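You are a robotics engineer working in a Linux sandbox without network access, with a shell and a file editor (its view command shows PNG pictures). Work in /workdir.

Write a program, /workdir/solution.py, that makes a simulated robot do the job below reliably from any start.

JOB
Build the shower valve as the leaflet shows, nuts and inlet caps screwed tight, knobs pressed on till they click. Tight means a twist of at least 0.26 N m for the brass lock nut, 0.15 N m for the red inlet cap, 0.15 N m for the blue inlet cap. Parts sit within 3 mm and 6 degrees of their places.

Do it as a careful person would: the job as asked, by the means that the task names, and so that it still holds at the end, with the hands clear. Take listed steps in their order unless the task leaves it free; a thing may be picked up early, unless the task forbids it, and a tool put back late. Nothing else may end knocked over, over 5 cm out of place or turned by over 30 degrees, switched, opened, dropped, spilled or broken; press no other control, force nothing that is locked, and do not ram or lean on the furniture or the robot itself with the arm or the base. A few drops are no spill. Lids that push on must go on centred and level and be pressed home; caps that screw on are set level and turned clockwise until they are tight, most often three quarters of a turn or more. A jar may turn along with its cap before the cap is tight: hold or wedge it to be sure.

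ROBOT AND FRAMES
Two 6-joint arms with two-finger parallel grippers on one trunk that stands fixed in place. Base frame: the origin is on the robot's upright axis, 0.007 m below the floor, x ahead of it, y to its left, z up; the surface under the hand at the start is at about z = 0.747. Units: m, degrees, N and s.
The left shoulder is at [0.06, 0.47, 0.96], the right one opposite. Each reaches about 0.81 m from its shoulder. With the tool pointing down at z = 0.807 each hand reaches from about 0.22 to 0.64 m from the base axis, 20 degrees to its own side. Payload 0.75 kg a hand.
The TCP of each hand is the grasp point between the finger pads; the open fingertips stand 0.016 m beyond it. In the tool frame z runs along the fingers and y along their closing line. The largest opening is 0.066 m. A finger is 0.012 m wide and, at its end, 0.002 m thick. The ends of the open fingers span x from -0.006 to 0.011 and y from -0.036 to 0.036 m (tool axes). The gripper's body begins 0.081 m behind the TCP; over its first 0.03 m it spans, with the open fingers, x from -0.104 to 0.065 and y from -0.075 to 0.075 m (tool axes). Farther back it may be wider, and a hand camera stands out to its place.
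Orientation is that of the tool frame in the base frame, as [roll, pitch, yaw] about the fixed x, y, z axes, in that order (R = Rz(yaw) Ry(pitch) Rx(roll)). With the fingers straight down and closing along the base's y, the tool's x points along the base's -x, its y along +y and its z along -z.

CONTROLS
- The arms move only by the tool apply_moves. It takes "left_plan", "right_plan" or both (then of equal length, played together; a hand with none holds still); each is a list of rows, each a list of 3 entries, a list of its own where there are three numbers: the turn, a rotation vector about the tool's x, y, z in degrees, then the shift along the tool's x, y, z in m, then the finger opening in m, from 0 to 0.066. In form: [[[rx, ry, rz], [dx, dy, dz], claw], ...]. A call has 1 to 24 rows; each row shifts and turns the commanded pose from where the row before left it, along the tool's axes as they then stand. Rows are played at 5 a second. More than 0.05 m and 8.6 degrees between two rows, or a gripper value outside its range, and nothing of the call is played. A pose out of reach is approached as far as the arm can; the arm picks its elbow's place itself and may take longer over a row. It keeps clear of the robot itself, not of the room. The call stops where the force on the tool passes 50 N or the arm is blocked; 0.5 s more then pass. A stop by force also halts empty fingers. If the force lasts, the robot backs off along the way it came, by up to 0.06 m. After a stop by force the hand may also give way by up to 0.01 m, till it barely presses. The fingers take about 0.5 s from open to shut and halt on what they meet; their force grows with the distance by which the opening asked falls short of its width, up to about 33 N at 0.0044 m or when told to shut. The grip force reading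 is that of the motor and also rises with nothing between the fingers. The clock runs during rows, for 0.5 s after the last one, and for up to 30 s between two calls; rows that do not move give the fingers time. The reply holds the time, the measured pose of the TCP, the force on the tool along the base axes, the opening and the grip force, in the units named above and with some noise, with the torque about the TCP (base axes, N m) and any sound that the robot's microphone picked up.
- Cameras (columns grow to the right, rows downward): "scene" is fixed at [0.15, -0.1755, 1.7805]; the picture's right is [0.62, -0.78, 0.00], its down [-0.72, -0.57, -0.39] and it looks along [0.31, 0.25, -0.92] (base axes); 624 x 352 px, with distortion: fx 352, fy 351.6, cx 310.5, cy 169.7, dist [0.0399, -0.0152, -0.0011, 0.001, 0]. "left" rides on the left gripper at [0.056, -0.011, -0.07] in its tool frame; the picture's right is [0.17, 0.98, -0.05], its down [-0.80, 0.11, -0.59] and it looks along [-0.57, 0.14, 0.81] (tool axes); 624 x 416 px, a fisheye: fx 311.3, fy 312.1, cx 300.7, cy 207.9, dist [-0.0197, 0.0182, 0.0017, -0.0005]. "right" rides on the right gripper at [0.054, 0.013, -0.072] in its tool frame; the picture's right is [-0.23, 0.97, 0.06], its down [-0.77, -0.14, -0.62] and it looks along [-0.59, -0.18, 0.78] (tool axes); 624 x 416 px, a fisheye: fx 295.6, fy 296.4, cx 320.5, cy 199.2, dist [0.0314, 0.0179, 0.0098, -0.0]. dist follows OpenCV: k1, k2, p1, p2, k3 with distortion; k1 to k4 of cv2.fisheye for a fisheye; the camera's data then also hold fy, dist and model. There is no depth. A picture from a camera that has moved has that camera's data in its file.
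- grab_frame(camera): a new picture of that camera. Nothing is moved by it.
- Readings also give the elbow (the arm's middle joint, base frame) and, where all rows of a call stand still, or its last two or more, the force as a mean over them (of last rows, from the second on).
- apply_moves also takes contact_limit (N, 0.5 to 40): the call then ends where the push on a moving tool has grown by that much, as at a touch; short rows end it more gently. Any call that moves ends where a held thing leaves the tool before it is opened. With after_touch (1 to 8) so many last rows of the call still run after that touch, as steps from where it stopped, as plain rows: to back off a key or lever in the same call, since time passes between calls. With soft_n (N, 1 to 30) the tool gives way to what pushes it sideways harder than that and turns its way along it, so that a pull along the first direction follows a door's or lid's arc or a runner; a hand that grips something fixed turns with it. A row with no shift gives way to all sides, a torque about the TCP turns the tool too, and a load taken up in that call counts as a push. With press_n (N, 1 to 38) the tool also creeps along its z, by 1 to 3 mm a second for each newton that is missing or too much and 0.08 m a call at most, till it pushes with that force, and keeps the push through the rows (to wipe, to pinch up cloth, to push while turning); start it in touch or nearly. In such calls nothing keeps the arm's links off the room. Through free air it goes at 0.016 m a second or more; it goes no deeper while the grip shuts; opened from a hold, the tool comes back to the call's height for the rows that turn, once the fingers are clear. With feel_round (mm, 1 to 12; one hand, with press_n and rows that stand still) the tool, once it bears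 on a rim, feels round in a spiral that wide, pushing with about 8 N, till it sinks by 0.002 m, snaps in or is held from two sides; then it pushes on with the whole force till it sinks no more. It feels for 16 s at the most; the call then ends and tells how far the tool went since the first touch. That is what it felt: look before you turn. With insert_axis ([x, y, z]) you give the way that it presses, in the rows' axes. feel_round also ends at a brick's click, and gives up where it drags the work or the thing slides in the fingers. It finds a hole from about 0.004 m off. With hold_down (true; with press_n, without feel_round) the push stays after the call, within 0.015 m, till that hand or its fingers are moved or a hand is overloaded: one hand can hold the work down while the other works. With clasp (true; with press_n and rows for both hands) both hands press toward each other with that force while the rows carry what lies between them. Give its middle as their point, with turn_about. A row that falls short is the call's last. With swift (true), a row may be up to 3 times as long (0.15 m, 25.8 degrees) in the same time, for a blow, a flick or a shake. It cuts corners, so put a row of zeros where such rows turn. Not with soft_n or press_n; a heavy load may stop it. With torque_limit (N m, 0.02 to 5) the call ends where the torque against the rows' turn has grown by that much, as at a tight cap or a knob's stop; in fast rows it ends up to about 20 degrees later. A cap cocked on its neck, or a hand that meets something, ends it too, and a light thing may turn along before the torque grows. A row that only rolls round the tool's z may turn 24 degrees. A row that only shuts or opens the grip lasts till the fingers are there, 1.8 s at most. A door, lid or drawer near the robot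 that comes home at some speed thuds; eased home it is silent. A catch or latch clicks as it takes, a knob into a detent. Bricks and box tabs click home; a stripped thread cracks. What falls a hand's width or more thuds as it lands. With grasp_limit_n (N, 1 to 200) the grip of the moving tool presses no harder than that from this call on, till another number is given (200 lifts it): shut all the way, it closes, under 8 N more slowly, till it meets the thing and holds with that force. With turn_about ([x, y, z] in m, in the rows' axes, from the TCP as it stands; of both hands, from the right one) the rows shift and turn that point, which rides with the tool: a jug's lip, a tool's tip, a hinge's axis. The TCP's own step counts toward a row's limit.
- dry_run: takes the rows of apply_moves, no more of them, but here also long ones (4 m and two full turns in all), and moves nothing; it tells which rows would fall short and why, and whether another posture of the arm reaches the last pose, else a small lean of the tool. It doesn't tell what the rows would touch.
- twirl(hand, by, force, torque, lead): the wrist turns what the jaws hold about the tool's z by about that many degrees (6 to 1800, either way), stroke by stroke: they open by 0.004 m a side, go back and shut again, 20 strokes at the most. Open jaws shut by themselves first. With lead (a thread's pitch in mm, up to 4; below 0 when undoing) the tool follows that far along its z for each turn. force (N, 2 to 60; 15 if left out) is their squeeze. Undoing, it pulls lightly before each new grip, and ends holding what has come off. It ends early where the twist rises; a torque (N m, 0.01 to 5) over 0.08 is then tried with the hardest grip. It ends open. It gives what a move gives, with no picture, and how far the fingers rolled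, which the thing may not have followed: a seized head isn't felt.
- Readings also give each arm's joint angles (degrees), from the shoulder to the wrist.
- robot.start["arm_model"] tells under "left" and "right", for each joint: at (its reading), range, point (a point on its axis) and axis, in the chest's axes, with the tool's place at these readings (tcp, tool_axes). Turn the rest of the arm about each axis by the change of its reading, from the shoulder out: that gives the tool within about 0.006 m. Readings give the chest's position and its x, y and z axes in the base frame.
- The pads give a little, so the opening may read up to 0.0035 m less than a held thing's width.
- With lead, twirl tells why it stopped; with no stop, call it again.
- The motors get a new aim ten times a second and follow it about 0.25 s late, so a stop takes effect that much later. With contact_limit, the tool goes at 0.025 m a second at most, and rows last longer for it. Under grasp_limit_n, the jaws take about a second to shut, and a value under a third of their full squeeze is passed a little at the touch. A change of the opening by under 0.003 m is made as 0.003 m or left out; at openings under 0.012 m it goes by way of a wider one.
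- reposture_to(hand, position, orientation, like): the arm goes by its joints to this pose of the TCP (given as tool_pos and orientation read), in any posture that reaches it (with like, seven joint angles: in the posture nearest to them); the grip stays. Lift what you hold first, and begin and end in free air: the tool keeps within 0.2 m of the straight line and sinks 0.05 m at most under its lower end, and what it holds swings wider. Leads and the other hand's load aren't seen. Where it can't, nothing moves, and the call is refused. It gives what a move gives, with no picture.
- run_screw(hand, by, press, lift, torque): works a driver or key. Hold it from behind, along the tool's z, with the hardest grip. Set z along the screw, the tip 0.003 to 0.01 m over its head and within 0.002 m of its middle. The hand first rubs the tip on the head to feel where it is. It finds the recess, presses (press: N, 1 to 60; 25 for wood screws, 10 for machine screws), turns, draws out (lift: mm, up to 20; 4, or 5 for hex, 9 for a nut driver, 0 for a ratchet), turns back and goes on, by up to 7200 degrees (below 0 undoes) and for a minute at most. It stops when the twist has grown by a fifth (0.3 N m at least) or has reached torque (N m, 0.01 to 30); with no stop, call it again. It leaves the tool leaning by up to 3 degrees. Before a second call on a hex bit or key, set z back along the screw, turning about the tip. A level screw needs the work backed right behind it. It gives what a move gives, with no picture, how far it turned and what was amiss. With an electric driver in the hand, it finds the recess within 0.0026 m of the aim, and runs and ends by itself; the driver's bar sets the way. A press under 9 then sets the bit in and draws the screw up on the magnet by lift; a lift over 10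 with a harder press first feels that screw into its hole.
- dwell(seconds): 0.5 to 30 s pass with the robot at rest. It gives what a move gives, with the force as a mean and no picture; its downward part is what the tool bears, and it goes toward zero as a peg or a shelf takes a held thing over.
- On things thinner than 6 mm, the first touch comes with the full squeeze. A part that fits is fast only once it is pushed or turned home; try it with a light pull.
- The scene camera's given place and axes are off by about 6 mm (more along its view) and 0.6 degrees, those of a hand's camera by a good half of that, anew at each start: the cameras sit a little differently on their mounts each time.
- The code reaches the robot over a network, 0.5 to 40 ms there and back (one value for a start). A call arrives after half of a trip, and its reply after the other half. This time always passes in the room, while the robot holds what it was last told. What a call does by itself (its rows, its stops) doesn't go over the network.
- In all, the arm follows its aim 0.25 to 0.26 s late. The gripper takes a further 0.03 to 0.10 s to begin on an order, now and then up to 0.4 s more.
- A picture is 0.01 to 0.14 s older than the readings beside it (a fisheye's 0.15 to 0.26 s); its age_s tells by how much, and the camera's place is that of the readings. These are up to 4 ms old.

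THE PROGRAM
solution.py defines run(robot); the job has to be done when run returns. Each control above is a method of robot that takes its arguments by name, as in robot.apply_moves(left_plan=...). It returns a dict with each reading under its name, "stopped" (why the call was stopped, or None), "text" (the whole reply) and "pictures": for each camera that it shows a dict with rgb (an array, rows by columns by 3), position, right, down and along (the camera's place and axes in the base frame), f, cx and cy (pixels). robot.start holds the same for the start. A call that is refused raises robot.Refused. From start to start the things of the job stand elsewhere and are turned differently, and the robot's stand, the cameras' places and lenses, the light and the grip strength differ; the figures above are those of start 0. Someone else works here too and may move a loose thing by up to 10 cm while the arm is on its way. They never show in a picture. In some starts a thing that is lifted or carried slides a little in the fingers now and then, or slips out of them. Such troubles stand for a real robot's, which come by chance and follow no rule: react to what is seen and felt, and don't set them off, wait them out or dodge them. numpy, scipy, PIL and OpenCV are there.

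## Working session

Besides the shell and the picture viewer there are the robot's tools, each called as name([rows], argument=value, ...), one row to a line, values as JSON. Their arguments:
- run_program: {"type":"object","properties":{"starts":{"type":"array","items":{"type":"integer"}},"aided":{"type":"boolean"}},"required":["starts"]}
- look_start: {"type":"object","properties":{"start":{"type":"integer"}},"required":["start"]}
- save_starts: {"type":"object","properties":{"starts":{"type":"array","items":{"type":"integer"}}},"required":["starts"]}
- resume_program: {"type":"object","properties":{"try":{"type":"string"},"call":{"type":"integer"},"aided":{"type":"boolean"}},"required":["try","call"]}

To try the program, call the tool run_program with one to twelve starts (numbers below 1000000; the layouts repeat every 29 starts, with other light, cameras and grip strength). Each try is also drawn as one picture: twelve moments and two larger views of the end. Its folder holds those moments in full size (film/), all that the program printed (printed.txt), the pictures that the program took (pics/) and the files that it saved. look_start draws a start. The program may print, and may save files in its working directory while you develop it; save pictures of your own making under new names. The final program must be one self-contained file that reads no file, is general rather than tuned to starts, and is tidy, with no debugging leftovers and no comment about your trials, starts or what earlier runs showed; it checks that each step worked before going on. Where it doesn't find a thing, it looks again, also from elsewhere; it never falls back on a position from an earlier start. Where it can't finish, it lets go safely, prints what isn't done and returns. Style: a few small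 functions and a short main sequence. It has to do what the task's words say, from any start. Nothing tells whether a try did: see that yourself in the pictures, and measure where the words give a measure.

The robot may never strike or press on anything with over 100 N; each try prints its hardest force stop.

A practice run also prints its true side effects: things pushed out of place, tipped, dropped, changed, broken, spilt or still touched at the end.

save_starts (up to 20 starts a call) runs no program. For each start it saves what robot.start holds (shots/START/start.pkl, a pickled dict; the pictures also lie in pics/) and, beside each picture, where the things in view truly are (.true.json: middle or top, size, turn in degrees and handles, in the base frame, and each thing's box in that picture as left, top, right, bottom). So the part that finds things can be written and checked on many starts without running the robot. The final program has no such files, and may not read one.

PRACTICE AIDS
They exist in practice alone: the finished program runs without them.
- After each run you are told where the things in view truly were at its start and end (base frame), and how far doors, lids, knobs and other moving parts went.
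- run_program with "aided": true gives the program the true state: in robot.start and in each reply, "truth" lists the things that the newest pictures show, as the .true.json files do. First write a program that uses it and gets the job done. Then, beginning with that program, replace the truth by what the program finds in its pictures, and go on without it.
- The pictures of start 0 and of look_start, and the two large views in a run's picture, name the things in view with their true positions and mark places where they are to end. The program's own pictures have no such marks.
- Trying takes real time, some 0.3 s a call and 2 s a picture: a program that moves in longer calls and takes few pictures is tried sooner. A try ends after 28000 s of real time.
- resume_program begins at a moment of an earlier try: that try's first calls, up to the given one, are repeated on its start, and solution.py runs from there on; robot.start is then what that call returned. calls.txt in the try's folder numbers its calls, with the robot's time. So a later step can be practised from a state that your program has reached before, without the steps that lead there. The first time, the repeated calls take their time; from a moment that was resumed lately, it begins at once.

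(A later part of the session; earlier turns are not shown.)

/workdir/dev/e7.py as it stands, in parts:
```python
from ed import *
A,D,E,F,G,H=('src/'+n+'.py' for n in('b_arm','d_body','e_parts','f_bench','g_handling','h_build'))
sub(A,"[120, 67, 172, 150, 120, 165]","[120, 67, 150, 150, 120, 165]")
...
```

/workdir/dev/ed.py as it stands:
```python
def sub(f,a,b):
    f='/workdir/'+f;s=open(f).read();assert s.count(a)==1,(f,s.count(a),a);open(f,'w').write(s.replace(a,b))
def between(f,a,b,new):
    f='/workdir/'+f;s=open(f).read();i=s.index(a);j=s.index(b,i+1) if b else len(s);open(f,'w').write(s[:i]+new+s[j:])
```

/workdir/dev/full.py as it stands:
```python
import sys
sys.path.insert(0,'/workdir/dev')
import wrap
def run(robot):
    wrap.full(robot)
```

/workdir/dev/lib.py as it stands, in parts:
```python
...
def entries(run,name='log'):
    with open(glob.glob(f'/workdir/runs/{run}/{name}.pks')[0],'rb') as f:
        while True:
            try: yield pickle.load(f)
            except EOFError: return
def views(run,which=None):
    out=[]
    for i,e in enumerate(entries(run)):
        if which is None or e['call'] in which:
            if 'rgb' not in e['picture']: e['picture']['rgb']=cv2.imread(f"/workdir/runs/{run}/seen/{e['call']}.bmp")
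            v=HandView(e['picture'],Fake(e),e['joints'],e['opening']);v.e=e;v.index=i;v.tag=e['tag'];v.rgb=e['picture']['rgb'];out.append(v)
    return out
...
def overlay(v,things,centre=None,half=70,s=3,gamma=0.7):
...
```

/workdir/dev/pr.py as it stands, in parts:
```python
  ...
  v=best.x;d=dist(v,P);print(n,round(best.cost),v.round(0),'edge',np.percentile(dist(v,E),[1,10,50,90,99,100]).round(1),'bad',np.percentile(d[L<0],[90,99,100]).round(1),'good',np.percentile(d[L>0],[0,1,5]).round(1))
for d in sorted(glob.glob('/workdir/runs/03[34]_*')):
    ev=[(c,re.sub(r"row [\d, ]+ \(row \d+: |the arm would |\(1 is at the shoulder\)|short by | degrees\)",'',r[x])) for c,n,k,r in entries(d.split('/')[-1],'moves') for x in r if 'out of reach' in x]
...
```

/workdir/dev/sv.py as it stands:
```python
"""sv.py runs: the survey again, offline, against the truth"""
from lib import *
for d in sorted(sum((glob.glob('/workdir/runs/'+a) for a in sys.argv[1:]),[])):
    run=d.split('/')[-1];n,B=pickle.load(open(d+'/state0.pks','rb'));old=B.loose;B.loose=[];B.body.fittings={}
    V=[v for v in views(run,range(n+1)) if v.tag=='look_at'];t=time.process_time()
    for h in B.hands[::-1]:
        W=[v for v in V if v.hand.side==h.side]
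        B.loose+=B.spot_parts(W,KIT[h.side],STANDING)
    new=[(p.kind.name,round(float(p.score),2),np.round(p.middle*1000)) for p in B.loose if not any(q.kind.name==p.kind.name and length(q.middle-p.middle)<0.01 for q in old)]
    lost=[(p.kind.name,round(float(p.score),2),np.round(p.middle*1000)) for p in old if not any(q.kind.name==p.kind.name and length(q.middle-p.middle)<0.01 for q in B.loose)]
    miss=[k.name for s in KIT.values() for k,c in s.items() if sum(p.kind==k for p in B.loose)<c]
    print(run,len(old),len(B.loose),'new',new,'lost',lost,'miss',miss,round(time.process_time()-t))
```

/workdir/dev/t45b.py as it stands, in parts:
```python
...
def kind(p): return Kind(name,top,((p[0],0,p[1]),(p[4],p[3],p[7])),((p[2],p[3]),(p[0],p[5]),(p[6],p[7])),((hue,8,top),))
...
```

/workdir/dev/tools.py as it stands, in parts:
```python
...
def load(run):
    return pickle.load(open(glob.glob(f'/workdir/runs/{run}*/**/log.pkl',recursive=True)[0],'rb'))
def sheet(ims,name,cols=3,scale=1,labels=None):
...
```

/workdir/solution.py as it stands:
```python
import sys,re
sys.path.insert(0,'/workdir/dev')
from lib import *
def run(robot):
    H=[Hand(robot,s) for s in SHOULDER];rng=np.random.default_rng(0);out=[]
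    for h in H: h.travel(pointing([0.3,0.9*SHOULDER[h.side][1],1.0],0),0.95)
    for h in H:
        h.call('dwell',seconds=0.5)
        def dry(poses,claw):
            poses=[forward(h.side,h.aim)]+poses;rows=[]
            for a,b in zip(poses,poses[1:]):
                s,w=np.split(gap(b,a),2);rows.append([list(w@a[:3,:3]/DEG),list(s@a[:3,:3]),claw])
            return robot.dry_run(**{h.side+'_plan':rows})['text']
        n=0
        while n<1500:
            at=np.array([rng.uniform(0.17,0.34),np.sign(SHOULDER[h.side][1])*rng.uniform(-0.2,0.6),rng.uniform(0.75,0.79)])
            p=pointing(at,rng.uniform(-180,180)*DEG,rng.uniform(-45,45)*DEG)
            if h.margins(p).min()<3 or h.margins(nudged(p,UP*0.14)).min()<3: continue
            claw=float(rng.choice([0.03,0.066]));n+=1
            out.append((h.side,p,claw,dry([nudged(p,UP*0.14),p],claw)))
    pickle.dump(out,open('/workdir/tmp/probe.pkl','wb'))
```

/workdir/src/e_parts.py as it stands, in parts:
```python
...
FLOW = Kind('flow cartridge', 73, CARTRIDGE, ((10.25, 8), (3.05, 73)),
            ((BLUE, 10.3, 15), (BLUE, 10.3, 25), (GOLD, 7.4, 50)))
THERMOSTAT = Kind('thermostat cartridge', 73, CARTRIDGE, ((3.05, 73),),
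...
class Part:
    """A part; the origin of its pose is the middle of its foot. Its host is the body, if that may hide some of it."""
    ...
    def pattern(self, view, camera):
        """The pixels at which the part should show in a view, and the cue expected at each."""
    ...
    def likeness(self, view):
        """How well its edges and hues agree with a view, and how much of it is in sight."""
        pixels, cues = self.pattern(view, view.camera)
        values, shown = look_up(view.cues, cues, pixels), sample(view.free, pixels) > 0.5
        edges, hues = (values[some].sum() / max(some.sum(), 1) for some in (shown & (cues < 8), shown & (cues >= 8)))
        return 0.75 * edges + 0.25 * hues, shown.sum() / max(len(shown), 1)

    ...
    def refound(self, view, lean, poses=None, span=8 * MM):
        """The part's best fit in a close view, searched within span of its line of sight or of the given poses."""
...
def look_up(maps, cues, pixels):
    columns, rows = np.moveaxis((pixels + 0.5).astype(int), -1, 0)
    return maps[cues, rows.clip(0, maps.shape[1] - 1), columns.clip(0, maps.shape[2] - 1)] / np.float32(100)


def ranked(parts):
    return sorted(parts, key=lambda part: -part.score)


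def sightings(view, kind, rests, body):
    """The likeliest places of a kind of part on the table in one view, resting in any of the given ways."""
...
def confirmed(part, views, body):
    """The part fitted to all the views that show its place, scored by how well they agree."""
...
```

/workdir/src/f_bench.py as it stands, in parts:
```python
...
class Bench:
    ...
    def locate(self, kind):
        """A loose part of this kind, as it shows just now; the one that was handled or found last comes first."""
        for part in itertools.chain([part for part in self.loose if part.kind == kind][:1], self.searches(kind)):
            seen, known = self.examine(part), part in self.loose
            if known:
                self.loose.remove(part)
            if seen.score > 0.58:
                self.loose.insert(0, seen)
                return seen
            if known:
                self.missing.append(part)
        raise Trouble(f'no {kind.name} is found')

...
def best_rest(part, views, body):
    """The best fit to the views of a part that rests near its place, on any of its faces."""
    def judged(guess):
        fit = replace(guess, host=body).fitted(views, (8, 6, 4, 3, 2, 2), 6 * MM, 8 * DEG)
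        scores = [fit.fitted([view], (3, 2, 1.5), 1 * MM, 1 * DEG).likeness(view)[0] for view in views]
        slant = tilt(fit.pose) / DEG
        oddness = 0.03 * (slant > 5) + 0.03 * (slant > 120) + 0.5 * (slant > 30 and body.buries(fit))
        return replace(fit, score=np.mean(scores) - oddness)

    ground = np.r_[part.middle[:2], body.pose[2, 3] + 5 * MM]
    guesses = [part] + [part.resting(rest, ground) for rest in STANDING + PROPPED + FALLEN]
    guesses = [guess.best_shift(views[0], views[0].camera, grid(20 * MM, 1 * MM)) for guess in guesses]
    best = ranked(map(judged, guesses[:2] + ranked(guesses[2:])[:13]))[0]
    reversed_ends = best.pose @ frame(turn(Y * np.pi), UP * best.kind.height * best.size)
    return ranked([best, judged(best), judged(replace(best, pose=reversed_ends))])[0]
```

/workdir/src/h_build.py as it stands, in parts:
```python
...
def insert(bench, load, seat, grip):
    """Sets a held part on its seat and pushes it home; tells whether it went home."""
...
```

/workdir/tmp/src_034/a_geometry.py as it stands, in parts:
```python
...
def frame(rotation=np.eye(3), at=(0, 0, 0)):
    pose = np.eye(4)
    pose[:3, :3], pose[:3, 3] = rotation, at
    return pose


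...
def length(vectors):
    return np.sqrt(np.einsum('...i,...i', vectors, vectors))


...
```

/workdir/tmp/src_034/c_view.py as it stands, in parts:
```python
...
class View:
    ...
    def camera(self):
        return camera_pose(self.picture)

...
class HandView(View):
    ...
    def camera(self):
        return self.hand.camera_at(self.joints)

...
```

```bash
cd /workdir/dev && cat > v38.py <<'EOF'
from lib import *
ims=[]
for run,K,at in (('034_start33',THERMOSTAT,[0.666,0.316]),('034_start78',FLOW,[0.64,0.402])):
    n,B=pickle.load(open(f'/workdir/runs/{run}/state0.pks','rb'));B.body.fittings={}
    V=[v for v in views(run,range(n+1)) if v.tag=='look_at' and v.hand.side=='left']
    p=Part(K,frame(at=[*at,B.table]),B.body.size)
    for v in V:
        if p.likeness(v)[1]<0.2: continue
        S=[s for s in sightings(v,K,STANDING,B.body) if length(s.middle-p.middle)<0.02];q=p.refound(v,DEG)
        print(run,v.e['call'],round(length(p.middle-v.camera[:3,3]),2),np.round(q.likeness(v),2),[round(s.score,2) for s in S],[round(confirmed(s,V,B.body).score,2) for s in S])
        ims.append(overlay(v,[q],half=60,s=2))
sheet(ims,'a',cols=5)
EOF
python v38.py & timeout 500 python smoke.py 034 44 40| cut -c1-700; wait
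```

```text
034_start33 103 0.36 [0.68 0.55] [np.float64(0.37), np.float64(0.36)] [0, 0]
034_start33 112 0.42 [0.71 1.  ] [np.float64(0.71)] [0]
034_start33 118 0.52 [0.79 0.17] [] []
034_start33 121 0.55 [0.62 1.  ] [] []
034_start78 106 0.3 [0.66 1.  ] [np.float64(0.7)] [np.float64(0.68)]
034_start78 109 0.25 [0.68 1.  ] [np.float64(0.68)] [np.float64(0.68)]
034_start78 112 0.35 [0.71 1.  ] [np.float64(0.71)] [np.float64(0.68)]
034_start78 118 0.5 [0.62 1.  ] [] []
034_start78 121 0.48 [0.63 1.  ] [] []
44 578 near 26 l0.3/-4 l0.5/-4 l0.8/-4 l0.7/-8 l0.0/0 l0.0/0 l0.1/0 l0.0/0 l0.1/0 l0.4/-12 l0.7/-8 r1.6/32 l1.0/16 r1.4/28 l1.1/-12 l2.4/-24 r2.1/28 r1.6/36 l0.8/12 r1.3/-28 ['left 300 lean 0 dist 0.447', 'left 300 lean 0 dist 0.381', 'left 300 lean 0 dist 0.505', 'left 300 lean 0 dist 0.443', 'left 300 lean 0 dist 0.385']
40 570 near 42 l0.9/16 l0.5/8 l0.9/16 l0.6/12 l1.6/36 l1.3/28 l0.9/20 l1.8/-36 l1.4/28 l1.1/-24 l1.3/-28 r0.2/4 r0.1/0 r0.1/0 r0.2/4 r0.7/-4 r1.0/-12 r0.2/4 r0.2/-4 r0.1/0 ['right 300 lean 0 dist 0.573', 'left 120 lean 5 dist 0.592', 'right 300 lean 0 dist 0.567', 'right 300 lean 0 dist 0.512', 'right 300 lean 0 dist 0.461']
```

```bash
cd /workdir/dev && cat > cf.py <<'EOF'
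from lib import *
ims=[];lab=[]
for d in sorted(glob.glob('/workdir/runs/03[34]_*')):
    run=d.split('/')[-1];F=[f for f in entries(run,'fits') if f['who']=='examine' and 'cartr' in f['fit'].kind.name and f['fit'].score>0.55];o=[]
    for f in F:
        v=views(run,[f['call']])[0];p=f['fit'];s=[replace(p,kind=K,host=None).likeness(v)[0] for K in (FLOW,THERMOSTAT)]
        u,c=replace(p,kind=FLOW,host=None).pattern(v,v.camera)
        o.append('%s %.2f/%.2f b%.1f'%(p.kind.name[0],*s,look_up(v.cues,c,u)[c==BLUE].mean()))
        if run[-2:] in('78','38','33','79'): ims.append(overlay(v,[],p.middle,half=55,s=2,gamma=1));lab.append(run[-2:]+p.kind.name[0])
    print(run[-2:],' | '.join(o))
sheet(ims,'a',cols=6,labels=lab)
EOF
python cf.py
```

```text
30 
32 f 0.69/0.64 b0.5 | t 0.54/0.72 b0.0 | f 0.72/0.66 b0.4
34 f 0.76/0.62 b0.8 | t 0.61/0.73 b0.0 | f 0.67/0.65 b0.3
35 f 0.63/0.53 b0.8 | t 0.49/0.59 b0.0 | f 0.63/0.56 b0.5
36 f 0.79/0.63 b1.0 | t 0.70/0.86 b0.0 | f 0.77/0.71 b0.5
37 f 0.75/0.64 b0.8 | t 0.51/0.67 b0.0 | t 0.59/0.67 b0.0 | f 0.70/0.65 b0.4
38 f 0.70/0.67 b0.3 | t 0.58/0.75 b0.0 | f 0.68/0.58 b0.8
41 f 0.73/0.61 b0.7 | t 0.64/0.76 b0.0 | f 0.72/0.57 b1.0
43 f 0.75/0.63 b0.8 | t 0.64/0.80 b0.0 | f 0.73/0.65 b0.6
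50 f 0.65/0.54 b0.7 | t 0.55/0.67 b0.0 | f 0.64/0.58 b0.4
52 f 0.76/0.59 b1.0 | t 0.50/0.64 b0.0 | f 0.55/0.51 b0.6 | f 0.63/0.56 b0.7
54 f 0.78/0.62 b0.9 | t 0.67/0.84 b0.0 | f 0.78/0.61 b1.0
31 f 0.70/0.62 b0.5 | t 0.64/0.78 b0.0 | f 0.72/0.63 b0.8
33 f 0.76/0.62 b0.9 | t 0.67/0.79 b0.0 | f 0.73/0.58 b0.9
40 f 0.64/0.60 b0.4 | t 0.61/0.72 b0.0 | f 0.66/0.53 b0.9
44 f 0.77/0.61 b0.9 | t 0.60/0.77 b0.0 | f 0.70/0.63 b0.5
53 f 0.73/0.57 b0.9 | t 0.65/0.77 b0.0 | f 0.76/0.67 b0.5
56 f 0.75/0.58 b0.9 | t 0.58/0.74 b0.0 | f 0.64/0.59 b0.4
57 f 0.75/0.58 b0.9 | t 0.64/0.79 b0.0 | f 0.73/0.67 b0.4
59 f 0.63/0.59 b0.3 | t 0.64/0.80 b0.0 | f 0.66/0.60 b0.6
65 f 0.72/0.59 b0.8 | t 0.63/0.78 b0.0 | f 0.72/0.65 b0.5
78 f 0.73/0.66 b0.3 | t 0.65/0.78 b0.0 | f 0.76/0.60 b1.0
79 f 0.68/0.56 b0.8 | t 0.58/0.68 b0.0 | f 0.65/0.59 b0.5
83 f 0.76/0.60 b1.0 | t 0.64/0.75 b0.0 | f 0.73/0.60 b0.9
```

View /workdir/tmp/a.png

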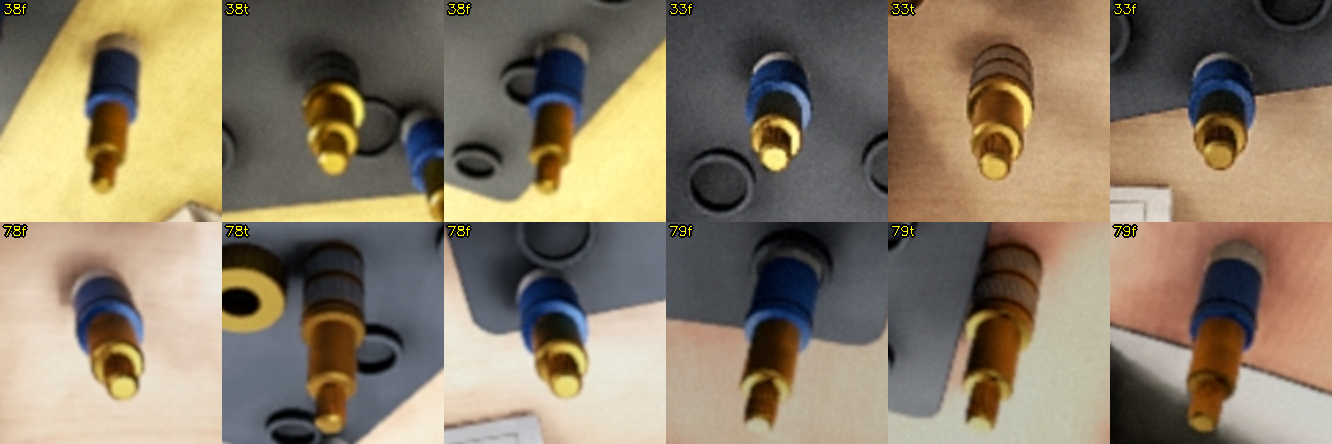

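```bash
cd /workdir/dev && cat > e8.py <<'EOF'
from ed import *
A,D,E,F,G,H=('src/'+n+'.py' for n in('b_arm','d_body','e_parts','f_bench','g_handling','h_build'))
sub(E,"((BLUE, 10.3, 15), (BLUE, 10.3, 25), (GOLD, 7.4, 50))","((BLUE, 10.3, 25), (BLUE, 8.8, 37.5), (GOLD, 7.4, 50))")
sub(F,"""            if seen.score > 0.58:
                self.loose.insert(0, seen)
""","""            if seen.score > 0.58:
                self.loose.insert(0, seen)
            if seen.score > 0.58 and seen.kind == kind:
""")
sub(F,"""    return ranked([best, judged(best), judged(replace(best, pose=reversed_ends))])[0]
""","""    twins = [replace(best, kind=kind) for kinds in KIT.values() for kind in kinds if kind.drums == best.kind.drums]
    return ranked([best, *map(judged, twins), judged(replace(best, pose=reversed_ends))])[0]
""")
sub(F,'''"""The best fit to the views of a part that rests near its place, on any of its faces."""''','''"""The best fit to the views of a part of this shape that rests near its place, on any of its faces."""''')
EOF
python e8.py; cat > ex.py <<'EOF'
from lib import *
K={k.name:k for s in KIT.values() for k in s}
for d in sorted(glob.glob('/workdir/runs/'+sys.argv[1])):
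    run=d.split('/')[-1];F=[f for f in entries(run,'fits') if f['who']=='examine' and f['fit'].kind.name[-3:] in('dge','cap') and f['fit'].score>0.55];o=[]
    bodies=list(entries(run,'bodies'));E=[(e['call'],e['tag']) for e in entries(run)]
    for f in F:
        body=[b for b in bodies if b['call']<f['call']][-1]['body'];v=views(run,[f['call']]);g=replace(f['fit'],kind=K[f['fit'].kind.name])
        tw=[k for k in K.values() if k.drums==g.kind.drums and k!=g.kind][0]
        a,b=best_rest(g,v,body),best_rest(replace(g,kind=tw),v,body)
        o.append('%s %.2f/%.2f'%(g.kind.name[0],a.score,replace(a,kind=tw).likeness(v[0])[0])+'!!'*(a.kind!=g.kind)+'??'*(b.kind!=g.kind))
    print(run[-2:],' | '.join(o))
EOF
(python sv.py '033_start3[78]' '034_start[73][38]' > ../tmp/s0.txt 2>&1; python ex.py '033_*' >> ../tmp/s0.txt 2>&1) & python ex.py '034_*' > ../tmp/s1.txt 2>&1; wait; cat ../tmp/s[01].txt
```

```text
033_start37 19 19 new [] lost [] miss ['thermostat cartridge'] 29
033_start38 19 20 new [('flow cartridge', 0.66, array([554., 219., 785.]))] lost [] miss [] 29
034_start33 19 19 new [] lost [] miss ['thermostat cartridge'] 28
034_start78 19 20 new [('flow cartridge', 0.69, array([582., 322., 784.]))] lost [] miss [] 26
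30 r 0.90/0.65 | b 0.85/0.67 | b 0.60/0.63?? | b 0.62/0.41 | b 0.65/0.67?? | b 0.65/0.43 | b 0.48/0.47?? | b 0.59/0.62!!?? | b 0.60/0.62?? | b 0.57/0.60?? | b 0.62/0.65?? | b 0.58/0.61!!?? | b 0.59/0.62??
32 r 0.82/0.64 | b 0.89/0.67 | f 0.76/0.64 | t 0.72/0.54?? | f 0.78/0.66
34 r 0.89/0.64 | b 0.89/0.68 | f 0.78/0.62 | t 0.74/0.61 | f 0.77/0.65
35 r 0.90/0.65 | b 0.83/0.63 | f 0.72/0.54 | t 0.74/0.59 | f 0.69/0.57
36 r 0.78/0.68 | b 0.81/0.63 | f 0.79/0.63 | t 0.86/0.70 | f 0.82/0.70
37 r 0.90/0.65 | b 0.83/0.64 | f 0.79/0.65 | t 0.64/0.52 | t 0.65/0.59 | f 0.75/0.65
38 r 0.93/0.68 | b 0.88/0.68 | f 0.77/0.68 | t 0.75/0.58 | f 0.69/0.57
41 r 0.84/0.69 | b 0.89/0.63 | f 0.76/0.60 | t 0.75/0.61 | f 0.74/0.57
43 r 0.89/0.64 | b 0.81/0.64 | f 0.80/0.63 | t 0.81/0.64 | f 0.78/0.66
50 r 0.89/0.66 | r 0.85/0.63 | r 0.87/0.65 | r 0.87/0.65 | r 0.87/0.64 | b 0.71/0.65 | f 0.62/0.53 | t 0.68/0.54 | f 0.64/0.57
52 r 0.90/0.65 | b 0.86/0.67 | f 0.76/0.59 | t 0.67/0.53 | f 0.53/0.48 | f 0.61/0.60
54 r 0.91/0.70 | b 0.87/0.68 | f 0.78/0.62 | t 0.84/0.67 | f 0.79/0.61
31 r 0.86/0.68 | b 0.93/0.68 | f 0.76/0.63 | t 0.78/0.63 | f 0.75/0.63
33 r 0.85/0.60 | b 0.91/0.69 | f 0.77/0.62 | t 0.79/0.66 | f 0.74/0.58??
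40 r 0.83/0.58 | b 0.92/0.67 | f 0.72/0.58 | t 0.72/0.60 | f 0.71/0.53
44 r 0.78/0.67 | b 0.78/0.68 | f 0.77/0.61 | t 0.77/0.60 | f 0.75/0.63
53 r 0.89/0.64 | b 0.82/0.66 | f 0.75/0.57 | t 0.78/0.65 | f 0.78/0.67
56 r 0.91/0.67 | b 0.90/0.65 | f 0.75/0.58 | t 0.75/0.58 | f 0.71/0.56
57 r 0.94/0.69 | b 0.78/0.67 | f 0.76/0.59 | t 0.79/0.63 | f 0.78/0.67
59 r 0.86/0.61 | b 0.85/0.66 | f 0.69/0.60 | t 0.80/0.64 | f 0.76/0.63
65 r 0.87/0.64 | b 0.88/0.67 | f 0.74/0.55 | t 0.78/0.63 | f 0.77/0.64
78 r 0.71/0.49 | r 0.79/0.57 | r 0.81/0.58 | b 0.86/0.67 | f 0.78/0.66 | t 0.77/0.63 | f 0.75/0.60
79 r 0.89/0.69 | r 0.75/0.57 | b 0.71/0.63 | f 0.71/0.56 | t 0.65/0.55 | f 0.69/0.60
83 r 0.78/0.70 | b 0.77/0.69 | f 0.77/0.60 | t 0.75/0.64 | f 0.74/0.60
```

```bash
cd /workdir/dev && timeout 500 python smoke.py 034 53 | cut -c1-500; cp full.py ../solution.py; rm -rf ../runs/0[12]*/pics ../runs/033*/pics ../runs/034*/pics
```

```text
   skip stop ring
53 628 near 118 l0.5/8 l0.2/0 l0.5/8 l0.1/0 l1.2/28 l0.6/16 l2.6/44 l1.5/-28 l0.8/16 l0.2/4 r3.2/48S l1.5/28 r2.0/36 r1.2/28 r9.7/52 r2.3/36 r1.0/20 r3.2/52 r1.6/36 r1.0/20 ['left 110 lean 5 dist 0.593', 'left 300 lean 0 dist 0.545', 'left 40 lean 25 dist 0.661', 'left 40 lean 25 dist 0.661', 'left 40 lean 25 dist 0.661', 'left 115 lean 20 dist 0.616', 'left 300 lean 0 dist 0.575']
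```

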